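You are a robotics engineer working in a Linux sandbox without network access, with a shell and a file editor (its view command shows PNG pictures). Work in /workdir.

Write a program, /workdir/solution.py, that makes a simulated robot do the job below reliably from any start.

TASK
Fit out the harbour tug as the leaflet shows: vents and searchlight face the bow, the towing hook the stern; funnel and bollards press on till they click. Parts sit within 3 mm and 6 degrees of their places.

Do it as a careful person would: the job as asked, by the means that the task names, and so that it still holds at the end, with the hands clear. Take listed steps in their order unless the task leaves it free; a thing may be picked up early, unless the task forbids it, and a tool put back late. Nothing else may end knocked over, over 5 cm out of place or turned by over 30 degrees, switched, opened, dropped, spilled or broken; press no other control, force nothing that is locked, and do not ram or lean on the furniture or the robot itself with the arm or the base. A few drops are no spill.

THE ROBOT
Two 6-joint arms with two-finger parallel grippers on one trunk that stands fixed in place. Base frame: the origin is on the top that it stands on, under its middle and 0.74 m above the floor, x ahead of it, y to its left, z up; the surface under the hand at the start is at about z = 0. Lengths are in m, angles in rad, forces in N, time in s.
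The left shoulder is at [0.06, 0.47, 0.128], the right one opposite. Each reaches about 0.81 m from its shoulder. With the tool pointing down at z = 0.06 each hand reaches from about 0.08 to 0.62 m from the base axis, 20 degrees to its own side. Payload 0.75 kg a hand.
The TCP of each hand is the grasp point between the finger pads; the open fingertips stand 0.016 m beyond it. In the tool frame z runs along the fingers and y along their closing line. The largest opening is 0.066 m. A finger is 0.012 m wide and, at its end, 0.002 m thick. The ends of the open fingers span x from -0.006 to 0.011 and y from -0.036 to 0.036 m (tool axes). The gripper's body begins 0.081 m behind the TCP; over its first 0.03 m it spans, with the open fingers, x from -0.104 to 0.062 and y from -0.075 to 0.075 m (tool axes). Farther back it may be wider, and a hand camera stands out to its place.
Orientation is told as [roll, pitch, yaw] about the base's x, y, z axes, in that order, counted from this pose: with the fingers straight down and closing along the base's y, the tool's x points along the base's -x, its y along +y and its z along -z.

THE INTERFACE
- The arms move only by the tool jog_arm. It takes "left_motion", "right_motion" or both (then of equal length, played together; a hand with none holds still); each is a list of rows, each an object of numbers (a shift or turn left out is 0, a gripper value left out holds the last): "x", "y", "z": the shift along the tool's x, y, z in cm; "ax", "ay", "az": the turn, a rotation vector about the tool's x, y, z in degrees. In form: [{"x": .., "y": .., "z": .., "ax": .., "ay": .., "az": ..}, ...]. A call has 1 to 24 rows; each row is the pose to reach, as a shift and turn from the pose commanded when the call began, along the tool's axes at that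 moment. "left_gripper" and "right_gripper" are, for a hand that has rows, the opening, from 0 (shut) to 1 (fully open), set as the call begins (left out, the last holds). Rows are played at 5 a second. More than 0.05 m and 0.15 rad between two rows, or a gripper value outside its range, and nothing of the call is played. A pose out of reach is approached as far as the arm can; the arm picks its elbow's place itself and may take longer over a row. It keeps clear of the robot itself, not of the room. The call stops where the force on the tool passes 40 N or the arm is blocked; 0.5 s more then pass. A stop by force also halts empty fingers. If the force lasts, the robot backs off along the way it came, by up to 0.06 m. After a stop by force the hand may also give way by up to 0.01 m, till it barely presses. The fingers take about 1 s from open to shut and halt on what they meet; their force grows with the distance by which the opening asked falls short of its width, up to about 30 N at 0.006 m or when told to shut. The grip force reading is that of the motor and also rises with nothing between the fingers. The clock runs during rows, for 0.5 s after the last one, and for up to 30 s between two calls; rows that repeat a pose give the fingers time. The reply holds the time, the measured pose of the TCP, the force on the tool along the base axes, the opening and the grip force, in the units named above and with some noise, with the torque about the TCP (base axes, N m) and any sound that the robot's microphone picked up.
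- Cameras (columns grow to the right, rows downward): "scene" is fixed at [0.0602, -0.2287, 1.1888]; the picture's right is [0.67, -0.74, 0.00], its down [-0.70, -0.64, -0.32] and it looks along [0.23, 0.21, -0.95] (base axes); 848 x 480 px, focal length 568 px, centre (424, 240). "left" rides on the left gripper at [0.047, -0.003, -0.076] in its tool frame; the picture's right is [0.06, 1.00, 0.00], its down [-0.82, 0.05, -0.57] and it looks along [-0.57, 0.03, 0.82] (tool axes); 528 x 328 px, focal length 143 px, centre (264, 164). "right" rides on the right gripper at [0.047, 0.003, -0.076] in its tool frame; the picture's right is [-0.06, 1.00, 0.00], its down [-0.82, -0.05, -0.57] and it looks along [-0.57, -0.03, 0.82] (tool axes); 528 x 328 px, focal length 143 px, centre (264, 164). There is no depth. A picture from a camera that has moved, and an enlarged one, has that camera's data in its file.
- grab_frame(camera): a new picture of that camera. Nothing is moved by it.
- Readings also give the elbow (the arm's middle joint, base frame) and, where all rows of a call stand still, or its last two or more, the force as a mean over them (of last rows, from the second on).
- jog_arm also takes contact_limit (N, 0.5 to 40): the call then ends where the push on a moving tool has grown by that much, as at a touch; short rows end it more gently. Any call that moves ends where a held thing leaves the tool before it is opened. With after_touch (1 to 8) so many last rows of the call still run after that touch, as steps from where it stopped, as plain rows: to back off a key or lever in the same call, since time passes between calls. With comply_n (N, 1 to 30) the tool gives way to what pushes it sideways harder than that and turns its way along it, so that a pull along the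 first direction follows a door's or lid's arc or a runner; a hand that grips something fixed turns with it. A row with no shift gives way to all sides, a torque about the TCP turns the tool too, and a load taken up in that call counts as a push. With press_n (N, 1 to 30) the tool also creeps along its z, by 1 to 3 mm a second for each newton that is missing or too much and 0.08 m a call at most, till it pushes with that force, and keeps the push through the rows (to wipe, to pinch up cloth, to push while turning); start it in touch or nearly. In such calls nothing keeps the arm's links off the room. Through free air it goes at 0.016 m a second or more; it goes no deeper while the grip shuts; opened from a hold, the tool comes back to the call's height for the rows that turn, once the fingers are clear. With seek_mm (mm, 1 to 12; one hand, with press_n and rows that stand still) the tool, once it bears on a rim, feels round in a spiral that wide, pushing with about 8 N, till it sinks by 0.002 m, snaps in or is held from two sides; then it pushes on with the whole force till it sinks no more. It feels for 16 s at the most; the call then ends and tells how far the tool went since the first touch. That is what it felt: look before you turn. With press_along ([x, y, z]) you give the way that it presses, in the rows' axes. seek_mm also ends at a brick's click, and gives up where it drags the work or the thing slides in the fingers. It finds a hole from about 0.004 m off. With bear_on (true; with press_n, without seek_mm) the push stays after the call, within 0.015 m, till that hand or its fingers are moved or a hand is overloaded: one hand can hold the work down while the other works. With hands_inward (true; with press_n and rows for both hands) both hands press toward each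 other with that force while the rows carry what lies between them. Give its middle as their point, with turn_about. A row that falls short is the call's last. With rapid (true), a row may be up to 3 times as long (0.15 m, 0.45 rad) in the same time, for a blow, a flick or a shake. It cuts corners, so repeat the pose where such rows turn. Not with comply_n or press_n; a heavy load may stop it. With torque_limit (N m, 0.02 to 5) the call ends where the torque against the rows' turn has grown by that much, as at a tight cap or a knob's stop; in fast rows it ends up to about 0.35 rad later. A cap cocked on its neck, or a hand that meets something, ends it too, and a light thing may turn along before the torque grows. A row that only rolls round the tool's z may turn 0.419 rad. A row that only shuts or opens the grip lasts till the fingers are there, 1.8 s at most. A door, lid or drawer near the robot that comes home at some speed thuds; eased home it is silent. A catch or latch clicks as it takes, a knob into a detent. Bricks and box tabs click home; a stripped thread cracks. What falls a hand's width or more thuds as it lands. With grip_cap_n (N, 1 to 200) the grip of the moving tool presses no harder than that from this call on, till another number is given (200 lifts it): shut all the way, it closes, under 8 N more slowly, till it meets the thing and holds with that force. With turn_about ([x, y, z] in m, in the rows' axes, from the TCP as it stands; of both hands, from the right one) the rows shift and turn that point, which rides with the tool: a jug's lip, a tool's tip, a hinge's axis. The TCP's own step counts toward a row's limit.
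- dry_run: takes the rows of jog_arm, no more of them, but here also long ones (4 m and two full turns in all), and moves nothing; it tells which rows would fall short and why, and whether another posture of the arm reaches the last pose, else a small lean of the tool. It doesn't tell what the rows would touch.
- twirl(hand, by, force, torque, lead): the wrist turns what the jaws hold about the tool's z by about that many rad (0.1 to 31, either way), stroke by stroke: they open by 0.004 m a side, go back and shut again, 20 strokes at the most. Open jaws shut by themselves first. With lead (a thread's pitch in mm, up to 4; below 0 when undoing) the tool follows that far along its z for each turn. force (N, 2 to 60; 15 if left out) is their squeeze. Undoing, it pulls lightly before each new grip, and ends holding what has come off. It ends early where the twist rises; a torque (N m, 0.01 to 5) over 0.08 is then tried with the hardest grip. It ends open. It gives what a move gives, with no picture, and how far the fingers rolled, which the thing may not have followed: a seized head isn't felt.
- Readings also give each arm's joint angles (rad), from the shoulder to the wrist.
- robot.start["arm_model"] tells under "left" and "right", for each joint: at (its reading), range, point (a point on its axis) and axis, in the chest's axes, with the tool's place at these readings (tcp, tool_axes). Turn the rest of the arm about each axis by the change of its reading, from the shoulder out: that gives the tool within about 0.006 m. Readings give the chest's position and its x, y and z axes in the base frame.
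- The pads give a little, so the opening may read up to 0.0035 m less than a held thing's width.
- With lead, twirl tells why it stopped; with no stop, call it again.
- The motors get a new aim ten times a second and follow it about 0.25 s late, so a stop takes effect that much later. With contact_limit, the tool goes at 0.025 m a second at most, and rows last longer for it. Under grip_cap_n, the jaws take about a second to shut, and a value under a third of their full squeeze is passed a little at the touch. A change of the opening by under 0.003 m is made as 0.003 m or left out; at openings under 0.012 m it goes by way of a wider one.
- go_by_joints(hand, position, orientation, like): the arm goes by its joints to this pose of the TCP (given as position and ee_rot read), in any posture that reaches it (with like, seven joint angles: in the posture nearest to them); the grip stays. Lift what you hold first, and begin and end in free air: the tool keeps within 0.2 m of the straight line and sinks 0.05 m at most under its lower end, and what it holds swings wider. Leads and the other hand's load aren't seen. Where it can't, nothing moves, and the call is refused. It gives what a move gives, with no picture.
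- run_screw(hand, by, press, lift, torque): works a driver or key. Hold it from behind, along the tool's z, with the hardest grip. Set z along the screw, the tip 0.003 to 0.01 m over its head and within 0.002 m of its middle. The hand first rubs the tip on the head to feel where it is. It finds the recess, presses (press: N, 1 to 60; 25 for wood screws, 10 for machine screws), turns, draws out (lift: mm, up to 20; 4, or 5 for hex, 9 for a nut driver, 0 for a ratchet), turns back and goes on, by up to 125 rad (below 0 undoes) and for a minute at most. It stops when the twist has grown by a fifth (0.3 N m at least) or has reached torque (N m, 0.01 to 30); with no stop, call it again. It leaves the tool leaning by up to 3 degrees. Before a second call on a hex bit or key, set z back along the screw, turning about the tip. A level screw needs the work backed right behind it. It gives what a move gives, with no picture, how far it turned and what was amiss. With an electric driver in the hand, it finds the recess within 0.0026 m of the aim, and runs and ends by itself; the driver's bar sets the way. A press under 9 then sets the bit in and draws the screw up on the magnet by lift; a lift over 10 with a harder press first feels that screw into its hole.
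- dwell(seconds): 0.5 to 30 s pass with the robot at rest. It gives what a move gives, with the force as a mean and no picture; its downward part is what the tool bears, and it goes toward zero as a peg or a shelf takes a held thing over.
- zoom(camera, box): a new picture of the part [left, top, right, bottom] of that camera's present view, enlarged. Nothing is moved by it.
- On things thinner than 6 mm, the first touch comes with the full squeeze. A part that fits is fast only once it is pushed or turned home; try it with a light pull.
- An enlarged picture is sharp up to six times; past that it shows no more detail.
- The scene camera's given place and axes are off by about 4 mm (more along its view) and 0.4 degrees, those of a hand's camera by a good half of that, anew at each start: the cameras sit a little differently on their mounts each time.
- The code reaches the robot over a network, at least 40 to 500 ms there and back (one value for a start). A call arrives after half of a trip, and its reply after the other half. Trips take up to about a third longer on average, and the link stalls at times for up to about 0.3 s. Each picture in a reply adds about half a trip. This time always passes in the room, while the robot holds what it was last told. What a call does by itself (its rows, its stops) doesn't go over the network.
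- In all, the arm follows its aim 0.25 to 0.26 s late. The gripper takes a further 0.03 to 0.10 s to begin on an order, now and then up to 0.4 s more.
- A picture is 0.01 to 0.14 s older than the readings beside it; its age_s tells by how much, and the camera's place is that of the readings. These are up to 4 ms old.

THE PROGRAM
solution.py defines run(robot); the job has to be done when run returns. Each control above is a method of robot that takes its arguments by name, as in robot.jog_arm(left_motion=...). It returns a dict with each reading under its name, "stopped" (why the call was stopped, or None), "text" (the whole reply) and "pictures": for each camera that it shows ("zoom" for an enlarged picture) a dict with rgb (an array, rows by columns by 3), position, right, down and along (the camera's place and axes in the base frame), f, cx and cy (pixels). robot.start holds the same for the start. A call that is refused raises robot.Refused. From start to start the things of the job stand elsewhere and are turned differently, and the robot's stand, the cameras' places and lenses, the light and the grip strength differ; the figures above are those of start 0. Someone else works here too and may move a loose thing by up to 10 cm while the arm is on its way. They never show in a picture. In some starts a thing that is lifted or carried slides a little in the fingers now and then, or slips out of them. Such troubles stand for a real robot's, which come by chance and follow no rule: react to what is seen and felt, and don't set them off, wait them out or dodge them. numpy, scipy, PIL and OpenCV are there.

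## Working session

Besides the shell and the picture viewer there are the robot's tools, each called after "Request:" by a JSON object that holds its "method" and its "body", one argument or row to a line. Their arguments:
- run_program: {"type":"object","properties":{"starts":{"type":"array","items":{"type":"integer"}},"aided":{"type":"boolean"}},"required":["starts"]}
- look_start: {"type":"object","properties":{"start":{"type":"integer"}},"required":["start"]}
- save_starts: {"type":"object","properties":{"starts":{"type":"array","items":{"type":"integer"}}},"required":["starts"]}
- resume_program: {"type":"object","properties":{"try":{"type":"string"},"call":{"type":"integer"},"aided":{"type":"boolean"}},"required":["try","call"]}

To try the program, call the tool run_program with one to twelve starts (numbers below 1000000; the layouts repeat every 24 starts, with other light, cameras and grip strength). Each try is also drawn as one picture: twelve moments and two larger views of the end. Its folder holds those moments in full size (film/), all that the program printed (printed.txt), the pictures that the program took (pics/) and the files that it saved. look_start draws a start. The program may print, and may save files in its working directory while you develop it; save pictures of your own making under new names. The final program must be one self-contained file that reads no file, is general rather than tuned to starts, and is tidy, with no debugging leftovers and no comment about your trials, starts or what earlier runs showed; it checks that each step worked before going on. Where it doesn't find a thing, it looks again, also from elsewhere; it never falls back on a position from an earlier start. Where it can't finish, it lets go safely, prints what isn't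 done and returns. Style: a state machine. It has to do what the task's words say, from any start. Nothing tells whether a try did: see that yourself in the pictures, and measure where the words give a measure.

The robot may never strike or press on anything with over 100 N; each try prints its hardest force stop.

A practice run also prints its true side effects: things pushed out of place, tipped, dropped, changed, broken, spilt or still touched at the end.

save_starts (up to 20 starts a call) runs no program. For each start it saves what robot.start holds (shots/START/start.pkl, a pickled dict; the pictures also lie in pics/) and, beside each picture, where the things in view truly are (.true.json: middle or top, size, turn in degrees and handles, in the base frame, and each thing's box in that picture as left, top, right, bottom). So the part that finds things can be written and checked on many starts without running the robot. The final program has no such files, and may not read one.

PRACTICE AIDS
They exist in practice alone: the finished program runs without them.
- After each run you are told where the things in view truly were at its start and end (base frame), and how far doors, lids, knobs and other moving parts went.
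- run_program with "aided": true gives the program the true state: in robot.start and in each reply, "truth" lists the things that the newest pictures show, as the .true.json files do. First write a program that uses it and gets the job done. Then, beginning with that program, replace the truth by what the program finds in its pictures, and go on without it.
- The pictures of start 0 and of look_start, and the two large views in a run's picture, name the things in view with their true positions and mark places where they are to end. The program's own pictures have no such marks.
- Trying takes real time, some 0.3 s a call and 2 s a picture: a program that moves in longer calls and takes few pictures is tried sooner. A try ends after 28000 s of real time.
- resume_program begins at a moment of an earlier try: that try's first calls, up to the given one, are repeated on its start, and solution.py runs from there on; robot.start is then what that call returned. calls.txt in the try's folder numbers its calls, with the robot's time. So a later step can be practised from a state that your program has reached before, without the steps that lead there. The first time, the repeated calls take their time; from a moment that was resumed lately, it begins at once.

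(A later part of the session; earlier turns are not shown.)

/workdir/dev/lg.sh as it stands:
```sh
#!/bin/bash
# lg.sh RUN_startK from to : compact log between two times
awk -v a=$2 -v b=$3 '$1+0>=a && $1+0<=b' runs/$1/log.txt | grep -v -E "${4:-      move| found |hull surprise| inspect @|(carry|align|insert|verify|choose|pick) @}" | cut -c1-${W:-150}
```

Request:
{"method": "run_program", "body": {
  "starts": [12,13,14,15,16,17,18,19,20,21,22,23],
  "aided": false
}}

```text
start 12: the program ran to its end; ended at 1454 s after 1083 calls; force stops 0; side effects: none; picture: runs/026_start12/film.png
truly, at the start (base frame, m): ballast weight middle [0.15, -0.06, 0.011], turned 86.0 degrees; drive motor middle [0.472, -0.003, 0.014], turned 143.0 degrees; battery pack middle [0.415, -0.286, 0.013], turned 146.0 degrees; radio receiver middle [0.263, -0.214, 0.011], turned 18.0 degrees; engine casing middle [0.356, 0.339, 0.023], turned -25.0 degrees; cowl vent middle [0.184, 0.289, 0.021], turned -29.0 degrees; cowl vent middle [0.224, -0.023, 0.021], turned 135.0 degrees; deckhouse middle [0.509, -0.144, 0.025], turned -26.0 degrees; wheelhouse middle [0.25, -0.296, 0.02], turned 176.0 degrees; wheelhouse roof middle [0.423, -0.423, 0.01], turned 172.0 degrees; tug searchlight middle [0.309, -0.249, 0.013], turned 8.0 degrees; mast middle [0.234, -0.096, 0.065], turned -9.0 degrees; anchor winch middle [0.111, -0.237, 0.015], turned -59.0 degrees; towing post middle [0.193, 0.226, 0.014], turned -131.0 degrees; lifeboat middle [0.291, 0.185, 0.013], turned -28.0 degrees; funnel middle [0.507, 0.178, 0.016], turned -147.0 degrees
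truly, at the end (base frame, m): ballast weight middle [0.37, -0.013, 0.075], turned -90.0 degrees; engine casing middle [0.37, 0.009, 0.087], turned -90.0 degrees; cowl vent middle [0.387, 0.032, 0.121], turned -90.0 degrees; cowl vent middle [0.351, 0.032, 0.121], turned -90.0 degrees; deckhouse middle [0.369, -0.093, 0.089], turned -90.0 degrees; wheelhouse middle [0.369, -0.109, 0.126], turned 90.0 degrees; wheelhouse roof middle [0.37, -0.109, 0.15], turned -90.0 degrees; tug searchlight middle [0.37, -0.109, 0.164], turned -90.0 degrees; mast middle [0.37, -0.16, 0.143], turned -90.0 degrees; anchor winch middle [0.37, -0.205, 0.093], turned 90.0 degrees; towing post middle [0.37, 0.074, 0.092], turned -90.0 degrees; lifeboat middle [0.37, 0.125, 0.091], turned 90.0 degrees; funnel middle [0.37, -0.011, 0.131], turned -166.0 degrees; deck bollard middle [0.333, 0.115, 0.089], turned 121.0 degrees; deck bollard middle [0.41, -0.172, 0.089], turned -149.0 degrees; deck bollard middle [0.407, 0.115, 0.089], turned -168.0 degrees
The tug is fitted out.
fitted 20 time 1453.7 real 1438 cpu 118

start 13: the program ran to its end; ended at 927 s after 697 calls; force stops 0; side effects: none; picture: runs/026_start13/film.png
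truly, at the start (base frame, m): ballast weight middle [0.036, -0.264, 0.011], turned 150.0 degrees; drive motor middle [0.228, 0.075, 0.014], turned 138.0 degrees; battery pack middle [0.49, -0.204, 0.013], turned -177.0 degrees; radio receiver middle [0.273, -0.529, 0.011], turned 19.0 degrees; engine casing middle [0.125, 0.115, 0.023], turned 74.0 degrees; cowl vent middle [0.32, 0.263, 0.021], turned -172.0 degrees; cowl vent middle [0.171, -0.15, 0.021], turned 101.0 degrees; deckhouse middle [0.426, -0.503, 0.025], turned 112.0 degrees; wheelhouse middle [0.049, -0.166, 0.02], turned 93.0 degrees; wheelhouse roof middle [0.522, -0.285, 0.01], turned -169.0 degrees; tug searchlight middle [0.191, -0.215, 0.013], turned 15.0 degrees; mast middle [0.534, -0.407, 0.065], turned -162.0 degrees; anchor winch middle [0.178, -0.387, 0.015], turned -17.0 degrees; towing post middle [0.518, 0.095, 0.014], turned -146.0 degrees; lifeboat middle [0.478, 0.041, 0.013], turned -5.0 degrees; funnel middle [0.288, 0.008, 0.016], turned -101.0 degrees
truly, at the end (base frame, m): engine casing middle [0.369, -0.092, 0.087], turned -90.0 degrees; cowl vent middle [0.32, 0.263, 0.021], turned -172.0 degrees; cowl vent middle [0.171, -0.15, 0.021], turned 101.0 degrees; deckhouse middle [0.37, -0.193, 0.089], turned -90.0 degrees; wheelhouse middle [0.049, -0.166, 0.02], turned 93.0 degrees; wheelhouse roof middle [0.522, -0.285, 0.01], turned -169.0 degrees; tug searchlight middle [0.191, -0.215, 0.013], turned 15.0 degrees; mast middle [0.534, -0.407, 0.065], turned -162.0 degrees; anchor winch middle [0.178, -0.387, 0.015], turned -17.0 degrees; towing post middle [0.518, 0.095, 0.014], turned -146.0 degrees; lifeboat middle [0.434, 0.237, 0.013], turned 178.0 degrees; funnel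 middle [0.288, 0.008, 0.016], turned -101.0 degrees; deck bollard middle [0.333, 0.015, 0.089], turned 165.0 degrees; deck bollard middle [0.407, 0.015, 0.089], turned -140.0 degrees; deck bollard middle [0.424, -0.022, 0.007], turned -8.0 degrees; deck bollard middle [0.33, -0.272, 0.089], turned -25.0 degrees
Not fitted: bollard, anchor winch, lifeboat, towing post, cowl vent, cowl vent, funnel, wheelhouse, wheelhouse roof, searchlight, mast
fitted 9 time 927.3 real 1133 cpu 207

start 14: the program ran to its end; ended at 1264 s after 906 calls; force stops 1, the hardest at 40 N; side effects: none; picture: runs/026_start14/film.png
truly, at the start (base frame, m): ballast weight middle [0.245, 0.342, 0.011], turned 33.0 degrees; drive motor middle [0.247, 0.157, 0.014], turned 3.0 degrees; battery pack middle [0.296, -0.201, 0.013], turned 86.0 degrees; radio receiver middle [0.15, -0.05, 0.011], turned 81.0 degrees; engine casing middle [0.121, 0.302, 0.023], turned 97.0 degrees; cowl vent middle [0.441, 0.233, 0.021], turned 131.0 degrees; cowl vent middle [0.15, 0.183, 0.021], turned 39.0 degrees; deckhouse middle [0.273, -0.337, 0.025], turned 89.0 degrees; wheelhouse middle [0.26, 0.057, 0.02], turned -132.0 degrees; wheelhouse roof middle [0.64, -0.237, 0.01], turned -129.0 degrees; tug searchlight middle [0.086, -0.081, 0.013], turned -22.0 degrees; mast middle [0.472, -0.3, 0.065], turned -97.0 degrees; anchor winch middle [0.0, -0.207, 0.015], turned -63.0 degrees; towing post middle [0.314, 0.249, 0.014], turned 126.0 degrees; lifeboat middle [0.484, 0.125, 0.013], turned 97.0 degrees; funnel middle [0.476, -0.121, 0.016], turned -165.0 degrees
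truly, at the end (base frame, m): drive motor middle [0.37, 0.029, 0.078], turned 90.0 degrees; engine casing middle [0.369, 0.008, 0.087], turned -90.0 degrees; cowl vent middle [0.352, 0.031, 0.121], turned -90.0 degrees; cowl vent middle [0.388, 0.031, 0.121], turned -90.0 degrees; deckhouse middle [0.37, -0.093, 0.089], turned -90.0 degrees; wheelhouse middle [0.369, -0.109, 0.126], turned 90.0 degrees; wheelhouse roof middle [0.369, -0.108, 0.15], turned -90.0 degrees; tug searchlight middle [0.369, -0.109, 0.164], turned -90.0 degrees; mast middle [0.37, -0.16, 0.143], turned -90.0 degrees; anchor winch middle [0.37, -0.205, 0.093], turned 90.0 degrees; towing post middle [0.37, 0.074, 0.092], turned -90.0 degrees; lifeboat middle [0.37, 0.125, 0.091], turned -90.0 degrees; funnel middle [0.369, -0.012, 0.131], turned -164.0 degrees; deck bollard middle [0.41, -0.172, 0.089], turned -157.0 degrees; deck bollard middle [0.33, -0.172, 0.089], turned -26.0 degrees; deck bollard middle [0.407, 0.115, 0.089], turned 47.0 degrees
The tug is fitted out.
fitted 20 time 1264.0 real 1275 cpu 97

start 15: the program ran to its end; ended at 1076 s after 747 calls; force stops 0; side effects: none; picture: runs/026_start15/film.png
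truly, at the start (base frame, m): ballast weight middle [0.247, 0.3, 0.011], turned -18.0 degrees; drive motor middle [0.048, 0.079, 0.014], turned 48.0 degrees; battery pack middle [0.253, 0.201, 0.013], turned 167.0 degrees; radio receiver middle [0.255, -0.31, 0.011], turned 92.0 degrees; engine casing middle [0.451, 0.073, 0.023], turned 102.0 degrees; cowl vent middle [0.433, 0.21, 0.021], turned 167.0 degrees; cowl vent middle [0.18, 0.286, 0.021], turned 90.0 degrees; deckhouse middle [0.325, -0.278, 0.025], turned 82.0 degrees; wheelhouse middle [0.045, -0.247, 0.02], turned 7.0 degrees; wheelhouse roof middle [0.199, -0.214, 0.01], turned -113.0 degrees; tug searchlight middle [0.13, -0.215, 0.013], turned 177.0 degrees; mast middle [0.17, -0.315, 0.065], turned -129.0 degrees; anchor winch middle [0.379, -0.377, 0.015], turned -104.0 degrees; towing post middle [0.167, 0.245, 0.014], turned 111.0 degrees; lifeboat middle [0.443, 0.261, 0.013], turned -177.0 degrees; funnel middle [0.165, 0.045, 0.016], turned 63.0 degrees
truly, at the end (base frame, m): ballast weight middle [0.32, 0.038, 0.075], turned -90.0 degrees; drive motor middle [0.32, 0.08, 0.078], turned 90.0 degrees; battery pack middle [0.32, -0.021, 0.077], turned 90.0 degrees; radio receiver middle [0.32, -0.064, 0.075], turned -90.0 degrees; engine casing middle [0.319, 0.059, 0.087], turned -90.0 degrees; cowl vent middle [0.337, 0.083, 0.121], turned -90.0 degrees; cowl vent middle [0.301, 0.083, 0.121], turned -90.0 degrees; deckhouse middle [0.319, -0.043, 0.089], turned -90.0 degrees; wheelhouse middle [0.319, -0.059, 0.126], turned 90.0 degrees; wheelhouse roof middle [0.32, -0.06, 0.15], turned 90.0 degrees; tug searchlight middle [0.32, -0.06, 0.164], turned -90.0 degrees; mast middle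 [0.32, -0.11, 0.143], turned 90.0 degrees; anchor winch middle [0.32, -0.155, 0.093], turned -89.0 degrees; towing post middle [0.32, 0.124, 0.092], turned -90.0 degrees; lifeboat middle [0.32, 0.175, 0.091], turned -90.0 degrees; funnel middle [0.319, 0.039, 0.131], turned -168.0 degrees
The tug is fitted out.
fitted 20 time 1075.5 real 1089 cpu 80

start 16: the program ran to its end; ended at 1214 s after 823 calls; force stops 0; side effects: none; picture: runs/026_start16/film.png
truly, at the start (base frame, m): ballast weight middle [0.213, -0.066, 0.011], turned 11.0 degrees; drive motor middle [0.07, 0.15, 0.014], turned -20.0 degrees; battery pack middle [0.208, -0.202, 0.013], turned -18.0 degrees; radio receiver middle [0.208, 0.003, 0.011], turned 96.0 degrees; engine casing middle [0.335, 0.217, 0.023], turned -76.0 degrees; cowl vent middle [0.139, -0.132, 0.021], turned 123.0 degrees; cowl vent middle [0.459, 0.073, 0.021], turned -116.0 degrees; deckhouse middle [0.064, -0.225, 0.025], turned 154.0 degrees; wheelhouse middle [0.167, -0.287, 0.02], turned 126.0 degrees; wheelhouse roof middle [0.452, -0.144, 0.01], turned 15.0 degrees; tug searchlight middle [0.361, -0.392, 0.013], turned 49.0 degrees; mast middle [0.383, -0.328, 0.065], turned 67.0 degrees; anchor winch middle [0.093, -0.076, 0.015], turned -15.0 degrees; towing post middle [0.082, 0.031, 0.014], turned 9.0 degrees; lifeboat middle [0.204, 0.154, 0.013], turned -170.0 degrees; funnel middle [0.426, -0.054, 0.016], turned 117.0 degrees
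truly, at the end (base frame, m): drive motor middle [0.32, 0.03, 0.078], turned 90.0 degrees; engine casing middle [0.32, 0.008, 0.087], turned -90.0 degrees; cowl vent middle [0.303, 0.032, 0.121], turned -90.0 degrees; cowl vent middle [0.338, 0.031, 0.121], turned -90.0 degrees; deckhouse middle [0.32, -0.093, 0.089], turned -90.0 degrees; wheelhouse middle [0.32, -0.109, 0.126], turned 90.0 degrees; wheelhouse roof middle [0.319, -0.11, 0.15], turned -90.0 degrees; tug searchlight middle [0.319, -0.11, 0.164], turned -90.0 degrees; mast middle [0.32, -0.16, 0.143], turned 90.0 degrees; anchor winch middle [0.32, -0.205, 0.093], turned 90.0 degrees; towing post middle [0.32, 0.074, 0.092], turned -90.0 degrees; lifeboat middle [0.32, 0.125, 0.091], turned 90.0 degrees; funnel middle [0.32, -0.012, 0.131], turned -98.0 degrees; deck bollard middle [0.357, 0.115, 0.089], turned -168.0 degrees; deck bollard middle [0.283, 0.115, 0.089], turned -34.0 degrees; deck bollard middle [0.28, -0.172, 0.089], turned 2.0 degrees
The tug is fitted out.
fitted 20 time 1214.1 real 1208 cpu 91

start 17: the program ran to its end; ended at 1219 s after 925 calls; force stops 0; side effects: none; picture: runs/026_start17/film.png
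truly, at the start (base frame, m): ballast weight middle [0.194, -0.03, 0.011], turned -23.0 degrees; drive motor middle [0.1, 0.251, 0.014], turned -112.0 degrees; battery pack middle [0.451, -0.162, 0.013], turned -31.0 degrees; radio receiver middle [0.472, 0.028, 0.011], turned 78.0 degrees; engine casing middle [0.355, 0.265, 0.023], turned -74.0 degrees; cowl vent middle [0.408, 0.4, 0.021], turned 107.0 degrees; cowl vent middle [0.27, 0.264, 0.021], turned 155.0 degrees; deckhouse middle [0.462, -0.353, 0.025], turned -30.0 degrees; wheelhouse middle [0.158, -0.227, 0.02], turned 121.0 degrees; wheelhouse roof middle [0.141, -0.334, 0.01], turned 29.0 degrees; tug searchlight middle [0.448, -0.113, 0.013], turned 72.0 degrees; mast middle [0.249, -0.225, 0.065], turned 8.0 degrees; anchor winch middle [0.131, -0.132, 0.015], turned 171.0 degrees; towing post middle [0.477, -0.037, 0.014], turned 166.0 degrees; lifeboat middle [0.135, 0.336, 0.013], turned -154.0 degrees; funnel middle [0.438, 0.148, 0.016], turned -103.0 degrees
truly, at the end (base frame, m): ballast weight middle [0.32, 0.038, 0.075], turned -90.0 degrees; drive motor middle [0.32, 0.079, 0.078], turned -90.0 degrees; engine casing middle [0.32, 0.059, 0.087], turned -90.0 degrees; cowl vent middle [0.301, 0.083, 0.121], turned -90.0 degrees; cowl vent middle [0.338, 0.082, 0.121], turned -90.0 degrees; deckhouse middle [0.319, -0.043, 0.089], turned -90.0 degrees; wheelhouse middle [0.319, -0.06, 0.126], turned 90.0 degrees; wheelhouse roof middle [0.32, -0.06, 0.15], turned -90.0 degrees; tug searchlight middle [0.319, -0.06, 0.164], turned -90.0 degrees; mast middle [0.32, -0.11, 0.143], turned 89.0 degrees; anchor winch middle [0.32, -0.155, 0.093], turned -90.0 degrees; towing post middle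 [0.32, 0.124, 0.092], turned -90.0 degrees; lifeboat middle [0.32, 0.175, 0.091], turned 90.0 degrees; funnel middle [0.32, 0.039, 0.131], turned 56.0 degrees; deck bollard middle [0.28, -0.122, 0.089], turned -14.0 degrees; deck bollard middle [0.36, -0.122, 0.089], turned -154.0 degrees
The tug is fitted out.
fitted 20 time 1219.2 real 1232 cpu 77

start 18: the program ran to its end; ended at 1336 s after 1012 calls; force stops 0; side effects: none; picture: runs/026_start18/film.png
truly, at the start (base frame, m): ballast weight middle [0.14, 0.196, 0.011], turned -38.0 degrees; drive motor middle [0.256, 0.298, 0.014], turned -126.0 degrees; battery pack middle [0.51, 0.081, 0.013], turned -62.0 degrees; radio receiver middle [0.258, -0.041, 0.011], turned 31.0 degrees; engine casing middle [0.355, 0.314, 0.023], turned -21.0 degrees; cowl vent middle [0.258, 0.021, 0.021], turned 70.0 degrees; cowl vent middle [0.241, 0.438, 0.021], turned 165.0 degrees; deckhouse middle [0.16, -0.121, 0.025], turned -15.0 degrees; wheelhouse middle [0.261, 0.146, 0.02], turned -179.0 degrees; wheelhouse roof middle [0.252, -0.268, 0.01], turned 75.0 degrees; tug searchlight middle [0.221, 0.012, 0.013], turned -75.0 degrees; mast middle [0.113, -0.202, 0.065], turned 23.0 degrees; anchor winch middle [0.28, -0.137, 0.015], turned 121.0 degrees; towing post middle [0.198, 0.35, 0.014], turned -72.0 degrees; lifeboat middle [0.057, 0.333, 0.013], turned 156.0 degrees; funnel middle [0.5, 0.31, 0.016], turned 128.0 degrees
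truly, at the end (base frame, m): engine casing middle [0.369, 0.109, 0.087], turned -90.0 degrees; cowl vent middle [0.352, 0.132, 0.121], turned -90.0 degrees; cowl vent middle [0.387, 0.132, 0.121], turned -90.0 degrees; deckhouse middle [0.37, 0.007, 0.089], turned -90.0 degrees; wheelhouse middle [0.371, -0.009, 0.126], turned 90.0 degrees; wheelhouse roof middle [0.371, -0.009, 0.15], turned 90.0 degrees; tug searchlight middle [0.371, -0.008, 0.164], turned 90.0 degrees; mast middle [0.37, -0.06, 0.143], turned 90.0 degrees; anchor winch middle [0.37, -0.105, 0.093], turned 90.0 degrees; towing post middle [0.37, 0.174, 0.092], turned -90.0 degrees; lifeboat middle [0.37, 0.225, 0.091], turned -90.0 degrees; funnel middle [0.369, 0.089, 0.131], turned 110.0 degrees; deck bollard middle [0.407, 0.215, 0.089], turned -156.0 degrees; deck bollard middle [0.41, -0.072, 0.089], turned -154.0 degrees; deck bollard middle [0.333, 0.215, 0.089], turned 175.0 degrees; deck bollard middle [0.33, -0.072, 0.089], turned -33.0 degrees
The tug is fitted out.
fitted 20 time 1335.6 real 1335 cpu 108

start 19: the program ran to its end; ended at 1299 s after 863 calls; force stops 0; side effects: none; picture: runs/026_start19/film.png
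truly, at the start (base frame, m): ballast weight middle [0.391, 0.193, 0.011], turned 6.0 degrees; drive motor middle [0.158, -0.062, 0.014], turned 167.0 degrees; battery pack middle [0.196, -0.192, 0.013], turned 5.0 degrees; radio receiver middle [0.118, -0.139, 0.011], turned 135.0 degrees; engine casing middle [0.23, 0.36, 0.023], turned -165.0 degrees; cowl vent middle [0.225, 0.229, 0.021], turned -43.0 degrees; cowl vent middle [0.442, 0.264, 0.021], turned 156.0 degrees; deckhouse middle [0.36, -0.476, 0.025], turned 96.0 degrees; wheelhouse middle [0.276, -0.473, 0.02], turned 18.0 degrees; wheelhouse roof middle [0.256, -0.066, 0.01], turned 132.0 degrees; tug searchlight middle [0.209, 0.026, 0.013], turned -115.0 degrees; mast middle [0.255, -0.359, 0.065], turned -122.0 degrees; anchor winch middle [0.201, -0.287, 0.015], turned -88.0 degrees; towing post middle [0.186, 0.122, 0.014], turned -62.0 degrees; lifeboat middle [0.492, -0.009, 0.013], turned 20.0 degrees; funnel middle [0.372, 0.306, 0.016], turned 57.0 degrees
truly, at the end (base frame, m): ballast weight middle [0.37, -0.012, 0.075], turned 90.0 degrees; battery pack middle [0.37, -0.072, 0.077], turned 90.0 degrees; radio receiver middle [0.37, -0.114, 0.075], turned 90.0 degrees; engine casing middle [0.369, 0.009, 0.087], turned -90.0 degrees; cowl vent middle [0.387, 0.033, 0.121], turned -90.0 degrees; cowl vent middle [0.352, 0.032, 0.121], turned -90.0 degrees; deckhouse middle [0.37, -0.093, 0.089], turned -90.0 degrees; wheelhouse middle [0.369, -0.109, 0.126], turned -90.0 degrees; wheelhouse roof middle [0.369, -0.109, 0.15], turned 90.0 degrees; tug searchlight middle [0.369, -0.11, 0.164], turned -91.0 degrees; mast middle [0.37, -0.16, 0.143], turned 89.0 degrees; anchor winch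 middle [0.37, -0.205, 0.093], turned -90.0 degrees; towing post middle [0.37, 0.074, 0.092], turned -90.0 degrees; lifeboat middle [0.37, 0.125, 0.091], turned -90.0 degrees; funnel middle [0.369, -0.011, 0.131], turned 111.0 degrees; deck bollard middle [0.41, -0.172, 0.089], turned -173.0 degrees
The tug is fitted out.
fitted 20 time 1298.6 real 1269 cpu 96

start 20: the program ran to its end; ended at 1094 s after 881 calls; force stops 1, the hardest at 42 N; side effects: none; picture: runs/026_start20/film.png
truly, at the start (base frame, m): ballast weight middle [0.216, -0.062, 0.011], turned -172.0 degrees; drive motor middle [0.512, 0.156, 0.014], turned 160.0 degrees; battery pack middle [0.301, -0.152, 0.013], turned -3.0 degrees; radio receiver middle [0.256, 0.123, 0.011], turned 127.0 degrees; engine casing middle [0.388, 0.439, 0.023], turned 82.0 degrees; cowl vent middle [0.332, 0.264, 0.021], turned -149.0 degrees; cowl vent middle [0.085, 0.008, 0.021], turned -108.0 degrees; deckhouse middle [0.542, -0.308, 0.025], turned -46.0 degrees; wheelhouse middle [0.197, -0.334, 0.02], turned -142.0 degrees; wheelhouse roof middle [0.26, 0.029, 0.01], turned 105.0 degrees; tug searchlight middle [0.518, -0.197, 0.013], turned 23.0 degrees; mast middle [0.413, -0.33, 0.065], turned -73.0 degrees; anchor winch middle [0.03, -0.125, 0.015], turned -81.0 degrees; towing post middle [0.235, 0.441, 0.014], turned 10.0 degrees; lifeboat middle [0.557, 0.279, 0.013], turned -133.0 degrees; funnel middle [0.267, 0.225, 0.016], turned 8.0 degrees
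truly, at the end (base frame, m): engine casing middle [0.37, 0.108, 0.087], turned -90.0 degrees; cowl vent middle [0.351, 0.131, 0.121], turned -90.0 degrees; cowl vent middle [0.387, 0.131, 0.121], turned -90.0 degrees; deckhouse middle [0.369, 0.007, 0.089], turned -90.0 degrees; wheelhouse middle [0.369, -0.01, 0.126], turned 90.0 degrees; wheelhouse roof middle [0.369, -0.01, 0.15], turned 90.0 degrees; tug searchlight middle [0.369, -0.01, 0.164], turned -90.0 degrees; mast middle [0.37, -0.06, 0.143], turned 89.0 degrees; anchor winch middle [0.37, -0.105, 0.093], turned -90.0 degrees; towing post middle [0.37, 0.174, 0.092], turned -89.0 degrees; lifeboat middle [0.37, 0.225, 0.091], turned -90.0 degrees; funnel middle [0.37, 0.088, 0.131], turned 166.0 degrees; deck bollard middle [0.33, -0.072, 0.089], turned 49.0 degrees; deck bollard middle [0.407, 0.215, 0.089], turned -179.0 degrees; deck bollard middle [0.333, 0.215, 0.089], turned 163.0 degrees; deck bollard middle [0.41, -0.072, 0.089], turned 163.0 degrees
The tug is fitted out.
fitted 20 time 1094.4 real 1147 cpu 101

start 21: the program ran to its end; ended at 1257 s after 891 calls; force stops 0; side effects: none; picture: runs/026_start21/film.png
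truly, at the start (base frame, m): ballast weight middle [0.181, 0.107, 0.011], turned 39.0 degrees; drive motor middle [0.466, 0.267, 0.014], turned 175.0 degrees; battery pack middle [0.506, -0.098, 0.013], turned -120.0 degrees; radio receiver middle [0.227, -0.015, 0.011], turned 16.0 degrees; engine casing middle [0.332, 0.342, 0.023], turned -40.0 degrees; cowl vent middle [0.055, 0.23, 0.021], turned -136.0 degrees; cowl vent middle [0.223, 0.354, 0.021], turned -167.0 degrees; deckhouse middle [0.058, -0.254, 0.025], turned -179.0 degrees; wheelhouse middle [0.271, -0.125, 0.02], turned -80.0 degrees; wheelhouse roof middle [0.538, -0.252, 0.01], turned -162.0 degrees; tug searchlight middle [0.269, -0.26, 0.013], turned -74.0 degrees; mast middle [0.527, 0.078, 0.065], turned -34.0 degrees; anchor winch middle [0.36, -0.29, 0.015], turned 27.0 degrees; towing post middle [0.131, 0.191, 0.014], turned -139.0 degrees; lifeboat middle [0.558, 0.382, 0.013], turned 33.0 degrees; funnel middle [0.275, 0.1, 0.016], turned -94.0 degrees
truly, at the end (base frame, m): engine casing middle [0.369, 0.109, 0.087], turned -90.0 degrees; cowl vent middle [0.387, 0.133, 0.121], turned -90.0 degrees; cowl vent middle [0.351, 0.133, 0.121], turned -90.0 degrees; deckhouse middle [0.369, 0.007, 0.089], turned -90.0 degrees; wheelhouse middle [0.369, -0.01, 0.126], turned -90.0 degrees; wheelhouse roof middle [0.369, -0.01, 0.15], turned -90.0 degrees; tug searchlight middle [0.368, -0.011, 0.164], turned -89.0 degrees; mast middle [0.37, -0.06, 0.143], turned 90.0 degrees; anchor winch middle [0.37, -0.105, 0.093], turned -90.0 degrees; towing post middle [0.37, 0.174, 0.092], turned -90.0 degrees; lifeboat middle [0.37, 0.225, 0.091], turned -90.0 degrees; funnel middle [0.369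, 0.089, 0.131], turned 132.0 degrees; deck bollard middle [0.333, 0.215, 0.089], turned 49.0 degrees; deck bollard middle [0.33, -0.072, 0.089], turned -34.0 degrees; deck bollard middle [0.407, 0.215, 0.089], turned 167.0 degrees; deck bollard middle [0.41, -0.072, 0.089], turned -130.0 degrees
The tug is fitted out.
fitted 20 time 1256.6 real 1510 cpu 351

start 22: the program ran to its end; ended at 1205 s after 911 calls; force stops 0; side effects: none; picture: runs/026_start22/film.png
truly, at the start (base frame, m): ballast weight middle [0.342, 0.27, 0.011], turned 122.0 degrees; drive motor middle [0.273, -0.01, 0.014], turned 177.0 degrees; radio receiver middle [0.205, -0.154, 0.011], turned 60.0 degrees; engine casing middle [0.349, 0.41, 0.023], turned 98.0 degrees; cowl vent middle [0.282, 0.287, 0.021], turned 173.0 degrees; cowl vent middle [0.293, 0.107, 0.021], turned -68.0 degrees; deckhouse middle [0.594, -0.337, 0.025], turned 15.0 degrees; wheelhouse middle [0.189, -0.094, 0.02], turned 83.0 degrees; wheelhouse roof middle [0.353, -0.314, 0.01], turned 84.0 degrees; mast middle [0.467, -0.171, 0.065], turned -13.0 degrees; anchor winch middle [0.332, -0.245, 0.015], turned -122.0 degrees; towing post middle [0.204, 0.154, 0.014], turned -82.0 degrees; lifeboat middle [0.472, 0.3, 0.013], turned 79.0 degrees; funnel middle [0.475, 0.156, 0.016], turned 67.0 degrees; deck bollard middle [0.252, 0.124, 0.008], turned 39.0 degrees; deck bollard middle [0.247, 0.277, 0.008], turned -6.0 degrees
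truly, at the end (base frame, m): drive motor middle [0.37, 0.08, 0.078], turned -90.0 degrees; radio receiver middle [0.37, -0.064, 0.075], turned 90.0 degrees; engine casing middle [0.369, 0.058, 0.087], turned -90.0 degrees; cowl vent middle [0.351, 0.082, 0.121], turned -90.0 degrees; deckhouse middle [0.371, -0.042, 0.089], turned -90.0 degrees; wheelhouse middle [0.371, -0.058, 0.126], turned -90.0 degrees; wheelhouse roof middle [0.371, -0.057, 0.15], turned 90.0 degrees; tug searchlight middle [0.372, -0.058, 0.164], turned -90.0 degrees; mast middle [0.37, -0.11, 0.143], turned 90.0 degrees; anchor winch middle [0.37, -0.155, 0.093], turned -90.0 degrees; towing post middle [0.37, 0.125, 0.092], turned -90.0 degrees; lifeboat middle [0.37, 0.175, 0.091], turned 90.0 degrees; funnel middle [0.369, 0.038, 0.131], turned -120.0 degrees; deck bollard middle [0.333, 0.165, 0.089], turned 5.0 degrees; deck bollard middle [0.33, -0.122, 0.089], turned -76.0 degrees; deck bollard middle [0.407, 0.165, 0.089], turned -153.0 degrees
The tug is fitted out.
fitted 20 time 1204.6 real 1289 cpu 134

start 23: the program ran to its end; ended at 877 s after 589 calls; force stops 0; side effects: none; picture: runs/026_start23/film.png
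truly, at the start (base frame, m): ballast weight middle [0.396, 0.364, 0.011], turned 72.0 degrees; drive motor middle [0.203, 0.385, 0.014], turned 116.0 degrees; battery pack middle [0.368, -0.314, 0.013], turned 116.0 degrees; radio receiver middle [0.236, 0.139, 0.011], turned 42.0 degrees; engine casing middle [0.308, 0.493, 0.023], turned -174.0 degrees; cowl vent middle [0.147, 0.195, 0.021], turned 139.0 degrees; cowl vent middle [0.279, 0.095, 0.021], turned -63.0 degrees; deckhouse middle [0.563, -0.254, 0.025], turned -176.0 degrees; wheelhouse middle [0.169, -0.131, 0.02], turned -32.0 degrees; wheelhouse roof middle [0.491, -0.01, 0.01], turned 97.0 degrees; tug searchlight middle [0.229, -0.14, 0.013], turned 63.0 degrees; mast middle [0.472, -0.157, 0.065], turned -146.0 degrees; anchor winch middle [0.334, -0.261, 0.015], turned -121.0 degrees; funnel middle [0.164, 0.104, 0.016], turned 1.0 degrees; deck bollard middle [0.263, 0.224, 0.008], turned -117.0 degrees; deck bollard middle [0.247, -0.069, 0.008], turned 151.0 degrees
truly, at the end (base frame, m): engine casing middle [0.37, 0.158, 0.087], turned -90.0 degrees; cowl vent middle [0.147, 0.195, 0.021], turned 139.0 degrees; cowl vent middle [0.279, 0.095, 0.021], turned -63.0 degrees; deckhouse middle [0.37, 0.057, 0.089], turned -90.0 degrees; wheelhouse middle [0.169, -0.131, 0.02], turned -32.0 degrees; wheelhouse roof middle [0.491, -0.01, 0.01], turned 97.0 degrees; tug searchlight middle [0.229, -0.14, 0.013], turned 63.0 degrees; mast middle [0.472, -0.157, 0.065], turned -146.0 degrees; anchor winch middle [0.37, -0.055, 0.093], turned 90.0 degrees; towing post middle [0.463, 0.091, 0.014], turned -119.0 degrees; lifeboat middle [0.458, 0.132, 0.013], turned -76.0 degrees; funnel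 middle [0.164, 0.104, 0.016], turned 1.0 degrees; deck bollard middle [0.33, -0.022, 0.089], turned 157.0 degrees; deck bollard middle [0.407, 0.265, 0.089], turned -178.0 degrees; deck bollard middle [0.41, -0.022, 0.089], turned -163.0 degrees; deck bollard middle [0.333, 0.265, 0.089], turned 176.0 degrees
Not fitted: lifeboat, towing post, cowl vent, cowl vent, funnel, wheelhouse, wheelhouse roof, searchlight, mast
fitted 11 time 876.4 real 982 cpu 138
```

```bash
cd /workdir; rm -rf /tmp/src_026; cp -r src /tmp/src_026; for d in runs/026_*; do echo "== $d"; cut -c1-150 $d/events.txt; done
```

```text
== runs/026_start12

== runs/026_start13
237s shove towing post
265s look_about towing post
300s shove bollard
311s shove bollard
322s look_about bollard
923s give_up 
== runs/026_start14
331s shove bollard
353s look_about bollard
702s TROUBLE pick bollard the arm was stopped
== runs/026_start15

== runs/026_start16
322s    #98 seated False battery pack sup0.80 n193 tint0.24 sh1.00 s56 [-0.2 -0.7 -1.4 -0.4 -7.2  0.4]
714s    click False bollard F 30
== runs/026_start17
480s    click False bollard F 31
== runs/026_start18
173s look_about drive motor
361s shove lifeboat
386s look_about lifeboat
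1120s    #336 seated False searchlight sup0.75 n200 tint0.80 sh1.00 s77 [-0.5 -1.2 -2.4  1.1 -2.5  0.1]
1128s    #339 seated False searchlight sup0.69 n220 tint0.56 sh0.99 s64 [-2.  -0.3 -0.3  0.8  0.2  0.3]
1131s    #342 seated False searchlight sup0.56 n250 tint0.81 sh0.95 s75 [-1.5 -0.8 -0.7  0.8 -0.3  1.8]
1131s mend searchlight
1147s    click False searchlight F 24
1232s    #379 seated False searchlight sup0.64 n217 tint0.61 sh0.96 s64 [-0.1 -2.4 -1.1  0.2  0.1 -0.2]
1240s    #382 seated False searchlight sup0.65 n219 tint0.58 sh0.99 s60 [-1.8 -0.1 -0.3  0.7 -0.   0.5]
1243s    #385 seated False searchlight sup0.58 n248 tint0.81 sh0.95 s77 [-1.9 -1.2 -0.7  0.9 -0.4  1.9]
1243s mend searchlight
1259s    click False searchlight F 27
1264s    #390 seated False searchlight sup0.66 n187 tint0.58 sh1.00 s53 [-1.  -0.4 -2.9  3.7 -0.9  0.4]
1267s    #393 seated False searchlight sup0.65 n225 tint0.64 sh0.97 s67 [-1.7 -1.2 -0.5 -0.   0.  -0.1]
1275s    #396 seated False searchlight sup0.67 n233 tint0.57 sh0.99 s65 [-1.9 -0.6 -0.4  0.8 -0.2  0.3]
1275s mend searchlight
== runs/026_start19
360s    grasp False lifeboat w 0.0 of 25.3
363s TROUBLE pick lifeboat the arm was stopped
367s shove lifeboat
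381s look_about lifeboat
542s    click False bollard F 31
1163s look_about searchlight
== runs/026_start20
167s TROUBLE carry ballast weight stopped in row 5 (left hand): the held thing left the tool; the commanded pose is now the measured one
169s find_dropped ballast weight
175s look_about ballast weight
337s TROUBLE pick engine casing stopped in row 1 (left hand): the force on the tool passed its limit at 42 N (the readings are from after the stop); t
512s thud in carry bollard
512s TROUBLE carry bollard stopped in row 5 (left hand): the held thing left the tool; the commanded pose is now the measured one
514s find_dropped bollard
520s look_about bollard
1010s    #286 seated False searchlight sup0.75 n217 tint0.83 sh1.00 s80 [-0.7 -2.1 -2.5  0.4 -0.2 -0.2]
== runs/026_start21
1015s    grasp False mast w 0.0 of 6.8
1018s look_about mast
1046s look_about mast
1057s shove mast
1093s shove mast
1129s look_about mast
1248s    #317 seated False mast sup0.65 n212 tint0.66 sh0.98 s190 [-1.2 -0.1 -1.   3.7  0.4  0.4]
1251s    #319 seated False mast sup0.52 n292 tint0.89 sh1.00 s185 [-0.9 -0.9 -0.   0.2 -0.  -5.4]
== runs/026_start22
1196s    #320 seated False searchlight sup0.72 n205 tint0.83 sh0.96 s89 [ 1.3  1.1 -1.3  0.   0.2 -0.2]
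== runs/026_start23
146s TROUBLE carry drive motor stopped in row 1 (left hand): the held thing left the tool; the commanded pose is now the measured one
147s find_dropped drive motor
154s look_about drive motor
300s shove lifeboat
324s look_about lifeboat
869s give_up 
```

```bash
cd /workdir; W=190 dev/lg.sh 026_start18 1060 1340 "      move|hull surprise| inspect @|(carry|align|insert|verify|choose|pick) @| bear | ground" | head -90; grep -n "found searchlight\|confirm searchlight" runs/026_start18/log.txt | cut -c1-150
```

```text
1062.0    TRY wheelhouse roof False 1 [-0.4 -0.2  9.2  0.5 -0.2 -0.2] rise 9.5 lean 7
1062.0    #321 grip sup0.81 n255 tint0.76 sh1.00 s98 [ 0.  -0.   0.1  0.1 -0.  -0. ] w 53.2
1068.2    #322 grip sup0.78 n256 tint0.75 sh1.00 s91 [ 0.   0.  -0.1 -0.3  0.9 -0. ] w 53.2
1068.2    TRY wheelhouse roof True 2 [ 0.1  0.4  0.2  0.5 -0.1  0.2] rise 0.4 lean 7
1075.2    #325 seated True wheelhouse roof sup0.84 n252 tint0.92 sh1.00 s134 [-0.6 -0.  -0.5  0.2 -0.1 -0.1]
1075.2 review @815
1083.8    #328 seated True wheelhouse roof sup0.82 n267 tint0.82 sh1.00 s156 [ 0.4  0.7  0.5 -0.3 -0.  -0. ]
1083.8 plan_move @820
1083.8 approach @820 searchlight right w15 [15d o14 c0.3 sk0|15d o14 c0.3] seat [222.  11.  13.]
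1093.3    #329 confirm searchlight sup0.67 n130 tint0.64 sh1.00 s57 [-0.7  0.9  0.1 -0.3 -0.1  1.2]
1101.2    grasp True searchlight w 13.4 of 15.0
1110.2    #330 grip sup0.62 n208 tint0.17 sh0.96 s19 [ 0.7 -0.   0.5 -0.  -2.1  0. ] w 13.4
1114.8    #333 grip sup0.63 n187 tint0.19 sh0.97 s19 [ 0.5 -0.  -0.9 -0.1 -1.   0.1] w 13.4
1114.8    TRY searchlight True 1 [-1.1 -1.2  0.4 -1.2  0.1 -0. ] rise 0.6 lean 17
1119.8 EVENT    #336 seated False searchlight sup0.75 n200 tint0.80 sh1.00 s77 [-0.5 -1.2 -2.4  1.1 -2.5  0.1]
1128.2 EVENT    #339 seated False searchlight sup0.69 n220 tint0.56 sh0.99 s64 [-2.  -0.3 -0.3  0.8  0.2  0.3]
1131.2 EVENT    #342 seated False searchlight sup0.56 n250 tint0.81 sh0.95 s75 [-1.5 -0.8 -0.7  0.8 -0.3  1.8]
1131.2 mend @853
1131.2 EVENT mend searchlight
1131.2 press @853
1146.9 EVENT    click False searchlight F 24
1151.7    #347 seated True searchlight sup0.67 n183 tint0.62 sh1.00 s57 [-1.1 -0.1 -2.5  3.4 -0.3  0.4]
1151.7 plan_move @867
1151.7 approach @867 mast right w7 [7d o14 c0.1 sk0|7d o14 c0.3] seat [ 113. -203.   66.]
1160.4    #348 confirm mast sup0.75 n118 tint0.82 sh1.00 s148 [-0.9  2.   0.1  0.4  0.1 -0.2]
1168.5    grasp True mast w 5.7 of 6.8
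1173.1    #349 grip sup0.61 n154 tint0.32 sh0.97 s81 [-0.7  0.1 -1.8 -0.1 -0.2 -1.1] w 5.7
1180.0    #351 grip sup0.69 n164 tint0.30 sh0.97 s99 [ 0.6 -0.1 -1.1  0.6  0.  -0.5] w 5.7
1180.0    TRY mast True 1 [-0.3 -0.4  0.4  0.1  0.6  0.5] rise 0.6 lean 7
1185.8    #353 seated True mast sup0.65 n173 tint0.74 sh1.00 s127 [ 0.3  0.3  0.  -0.   0.1  1.4]
1185.8 review @890
1196.3    #355 seated True bollard sup0.73 n159 tint0.32 sh0.95 s37 [ 0.1 -0.  -0.1  0.  -0.   0.2]
1196.3 review @895
1198.8    #357 seated True bollard sup0.67 n161 tint0.29 sh0.96 s28 [-0.   0.1 -0.4  0.1 -0.1 -0.1]
1198.8 review @898
1208.7    #359 seated True bollard sup0.71 n158 tint0.31 sh0.95 s34 [-0.1 -0.3 -0.2 -0.  -0.1 -0.1]
1208.7 review @903
1208.7    #361 seated True bollard sup0.75 n137 tint0.20 sh0.97 s36 [-0.  -0.4 -0.1 -0.1 -0.1 -0.1]
1208.7 review @905
1208.7    #363 seated True anchor winch sup0.69 n360 tint0.38 sh1.00 s99 [ 0.1 -0.8 -0.1 -0.3  0.   0.2]
1208.7 review @907
1220.0    #365 seated True lifeboat sup0.87 n273 tint0.96 sh1.00 s236 [ 0.7 -0.1  1.4 -0.6 -0.1  0.1]
1220.0 review @912
1220.0    #367 seated True towing post sup0.68 n143 tint0.46 sh0.95 s46 [-0.2 -0.2  0.2 -0.1 -0.2  0.2]
1220.0 review @914
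1220.0    #370 seated True cowl vent sup0.71 n179 tint0.47 sh1.00 s66 [-0.5 -0.4  0.2 -0.  -0.2 -0.6]
1220.0 review @917
1224.0    #373 seated True cowl vent sup0.63 n163 tint0.46 sh1.00 s39 [-0.2  0.2  0.   0.1 -0.  -0.8]
1224.0 review @921
1224.0    #376 seated True funnel sup0.81 n358 tint0.50 sh0.91 s217 [-0.6 -0.4  0.1  0.1 -0.3  0.4]
1224.0 review @924
1232.5 EVENT    #379 seated False searchlight sup0.64 n217 tint0.61 sh0.96 s64 [-0.1 -2.4 -1.1  0.2  0.1 -0.2]
1240.5 EVENT    #382 seated False searchlight sup0.65 n219 tint0.58 sh0.99 s60 [-1.8 -0.1 -0.3  0.7 -0.   0.5]
1243.3 EVENT    #385 seated False searchlight sup0.58 n248 tint0.81 sh0.95 s77 [-1.9 -1.2 -0.7  0.9 -0.4  1.9]
1243.3 mend @938
1243.3 EVENT mend searchlight
1243.3 press @938
1259.2 EVENT    click False searchlight F 27
1264.1 EVENT    #390 seated False searchlight sup0.66 n187 tint0.58 sh1.00 s53 [-1.  -0.4 -2.9  3.7 -0.9  0.4]
1267.0 EVENT    #393 seated False searchlight sup0.65 n225 tint0.64 sh0.97 s67 [-1.7 -1.2 -0.5 -0.   0.  -0.1]
1275.3 EVENT    #396 seated False searchlight sup0.67 n233 tint0.57 sh0.99 s65 [-1.9 -0.6 -0.4  0.8 -0.2  0.3]
1275.3 mend @961
1275.3 EVENT mend searchlight
1275.3 plan_move @961
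1275.3 approach @961 searchlight right w15 [26d o14 c2.4 sk11|23d o14 c0.5] seat [368. -10. 164.]
1286.4    #397 confirm searchlight sup0.73 n171 tint0.66 sh0.97 s92 [ 0.3  1.1 -0.2 -1.1  0.5  0.2]
1294.1    grasp True searchlight w 13.6 of 15.0
1297.6    #398 grip sup0.72 n322 tint0.54 sh0.98 s89 [ 0.4  0.2 -0.2 10.6  4.7 -5. ] w 13.6
1299.2    #399 grip sup0.71 n305 tint0.53 sh0.99 s85 [ 0.1  0.  -0.1  0.5 -0.1  0.2] w 13.6
1305.4    TRY searchlight False 1 [-0.7  0.  14.4  0.6 -0.2  0.2] rise 14.5 lean 30
1305.4    #402 grip sup0.73 n306 tint0.53 sh0.99 s89 [-0.1  0.   0.1 -0.4  0.2  0.2] w 13.6
1311.5    TRY searchlight False 2 [ 1.3  0.9  8.7  0.   0.4 -0.8] rise 8.8 lean 30
1311.5    #403 grip sup0.74 n312 tint0.53 sh0.98 s92 [-0.  -0.  -0.1 -0.4  1.4  0. ] w 13.6
1317.1    TRY searchlight False 3 [ 1.6  0.  14.1  0.7 -0.4 -0.1] rise 14.2 lean 31
1317.1    #404 grip sup0.74 n312 tint0.53 sh0.98 s92 [-0.  -0.  -0.   0.1 -0.1 -0. ] w 13.6
1321.5    #405 grip sup0.71 n277 tint0.52 sh0.95 s76 [ 0.1  0.  -0.1 -0.   0.8 -0.3] w 13.6
1321.5    TRY searchlight True 4 [-0.2 -1.1 -0.6 -0.9  0.2  0.4] rise -0.5 lean 31
1326.9    #408 seated True searchlight sup0.70 n266 tint0.66 sh0.97 s90 [ 0.3  0.4 -0.7 -0.7  0.1  0.6]
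1326.9 review @1005
1326.9    #411 seated True searchlight sup0.71 n266 tint0.66 sh0.97 s91 [ 0.3  0.5 -0.7 -0.7  0.1  0.5]
1326.9 review @1008
1331.6    #413 seated True mast sup0.59 n234 tint0.58 sh1.00 s135 [-0.4 -0.7 -0.   0.5  0.2  4.3]
1331.6 finish @1011
1335.6 report @1012
16:  44.3    #16 found searchlight [221.  11.  13.] up1.0 sh1.00 False
22:  44.3    #18 found searchlight [221.  11.  13.] up1.0 sh1.00 False
36:  44.3    #23 found searchlight [221.  11.  13.] up1.0 sh1.00 False
63:  98.1    #86 found searchlight [222.  12.  13.] up1.0 sh1.00 True
779: 904.1    #283 found searchlight [222.  11.  13.] up1.0 sh0.68 False
961:1093.3    #329 confirm searchlight sup0.67 n130 tint0.64 sh1.00 s57 [-0.7  0.9  0.1 -0.3 -0.1  1.2]
1155:1286.4    #397 confirm searchlight sup0.73 n171 tint0.66 sh0.97 s92 [ 0.3  1.1 -0.2 -1.1  0.5  0.2]
```

```bash
cd /workdir; sed -n 772,784p runs/026_start18/log.txt | cut -c1-170; O=1 C=3 W=520 python3 dev/show.py 026_start18 86 283 329 330 339 408; grep -n "def searchlight" -A14 src/d_things.py; cat dev/off.py
```

```text
 892.9    #280 hull surprise [ 0.2  0.  -0.2  0.  -0.1 -0. ] rest [ 0.2  0.  -0.2  0.  -0.1 -0. ]
 892.9    ground [-0.3  0.7 -0.6 -0.1 -0.2 -0.1]
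 892.9    #282 seated True cowl vent sup0.71 n228 tint0.47 sh1.00 s62 [-0.1  0.6 -0.5  0.4  0.2  0.6]
 892.9 choose @678
 892.9 plan_move @678
 892.9 approach @678 cowl vent left w13 [8d o14 c1.1 sk0|8d o14 c1.2] seat [259.  21.  20.]
 904.1    #283 confirm cowl vent sup0.88 n113 tint0.81 sh1.00 s79 [-0.8 -1.   0.2 -0.1  0.1 -0. ]
 904.1    #283 found searchlight [222.  11.  13.] up1.0 sh0.68 False
 904.1 pick @682
 905.8       move [-1.7 -0.7 -0.9  0.  -0.2 -0.3]  
 907.4       move [-0.1  0.7  1.1 -0.2 -0.1 -0. ]  
 908.3       move [-1.1  1.3 -0.7  0.6  0.2  0. ]  
 912.5    grasp True cowl vent w 12.2 of 13.0
125:def searchlight(foot=13, height=12, diameter=15, drum=15.2, axle=19.5, lens=13):
126-    ends = [(-drum / 2, diameter - 2), (1 - drum / 2, diameter), (drum / 2 - 1, diameter), (drum / 2, diameter - 2)]
127-    return Model([block(foot, foot, 0, height, "brass", 0.6), turned(ends, "brass", place=along_x(axle), crease=0.3),
128-                  turned([(drum / 2 - 1, lens), (drum / 2 + 0.5, lens)], "white", place=along_x(axle))])
129-
130-
131-def mast(foot=18, height=16, thick=7.5, thin=5.5, yard=101.7, yard_length=44, spar=2.7, ball=7.6, top=131):
132-    round_off = [(top + ball / 2 * (np.sin(a) - 1), ball * np.cos(a)) for a in np.linspace(-1.3, 1.3, 5)]
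133-    return Model([block(foot, foot, 0, height, "white", 1),
134-                  turned([(height, thick), (top - 0.8 * ball, thin)], "pine", sides=12, crease=0),
135-                  turned([(-yard_length / 2, spar), (yard_length / 2, spar)], "pine", place=along_y(yard), sides=12, crease=0),
136-                  turned(round_off, "brass", sides=12, crease=0)])
137-
138-
139-def anchor_winch(length=22, width=32, height=11, rounding=1, axle=19.3, cheek=18.5, outer=14, inner=11, drum=12):
# offline stand-ins for Site / Shot from saved pictures
from refit import *
import time
SLOTS=kit_slots(); KINDS=list(dict.fromkeys(s.kind for s in SLOTS)); KIND={k.name:k for k in KINDS}
KIND['tug searchlight']=KIND['searchlight']; KIND['deck bollard']=KIND['bollard']
class FakeRobot:
    def __init__(s,st): s.start=st
RIG=Rig(FakeRobot(load("/workdir/shots/0/start.pkl")),print)
class OShot:
    def __init__(s,f):
        s.d=d=load(f) if isinstance(f,str) else f; s.name=f; s.number=RIG.shots=RIG.shots+1; s.camera=d['cam']; s.view=View(d); s.arm=RIG.arms.get(s.camera); s.opening=d['opening']
        s.postures={RIG.arms[h]:p for h,p in d['arms']}
    def tool(s): return s.d['tool']
    def pose(s): return s.d['est']
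    def doubt(s,T): A=adjoint(inverse(T)); return A@s.d['doubt0']@A.T+Shot.wobble(s,T)
def osite(d):
    site=Site(RIG); site.hull_start=d['hull']; site.leaflet=d['leaflet']; return site
G={}; exec(open('/workdir/dev/ck.py').read())
def ck(run,n=None):
    fs=sorted(glob.glob(f'/workdir/runs/{run}*/ck/[0-9]*.pkl')); f=fs[-1] if n is None else [f for f in fs if int(os.path.basename(f)[:4])==n][-1]
    return load_ck(None,f)[0]
```

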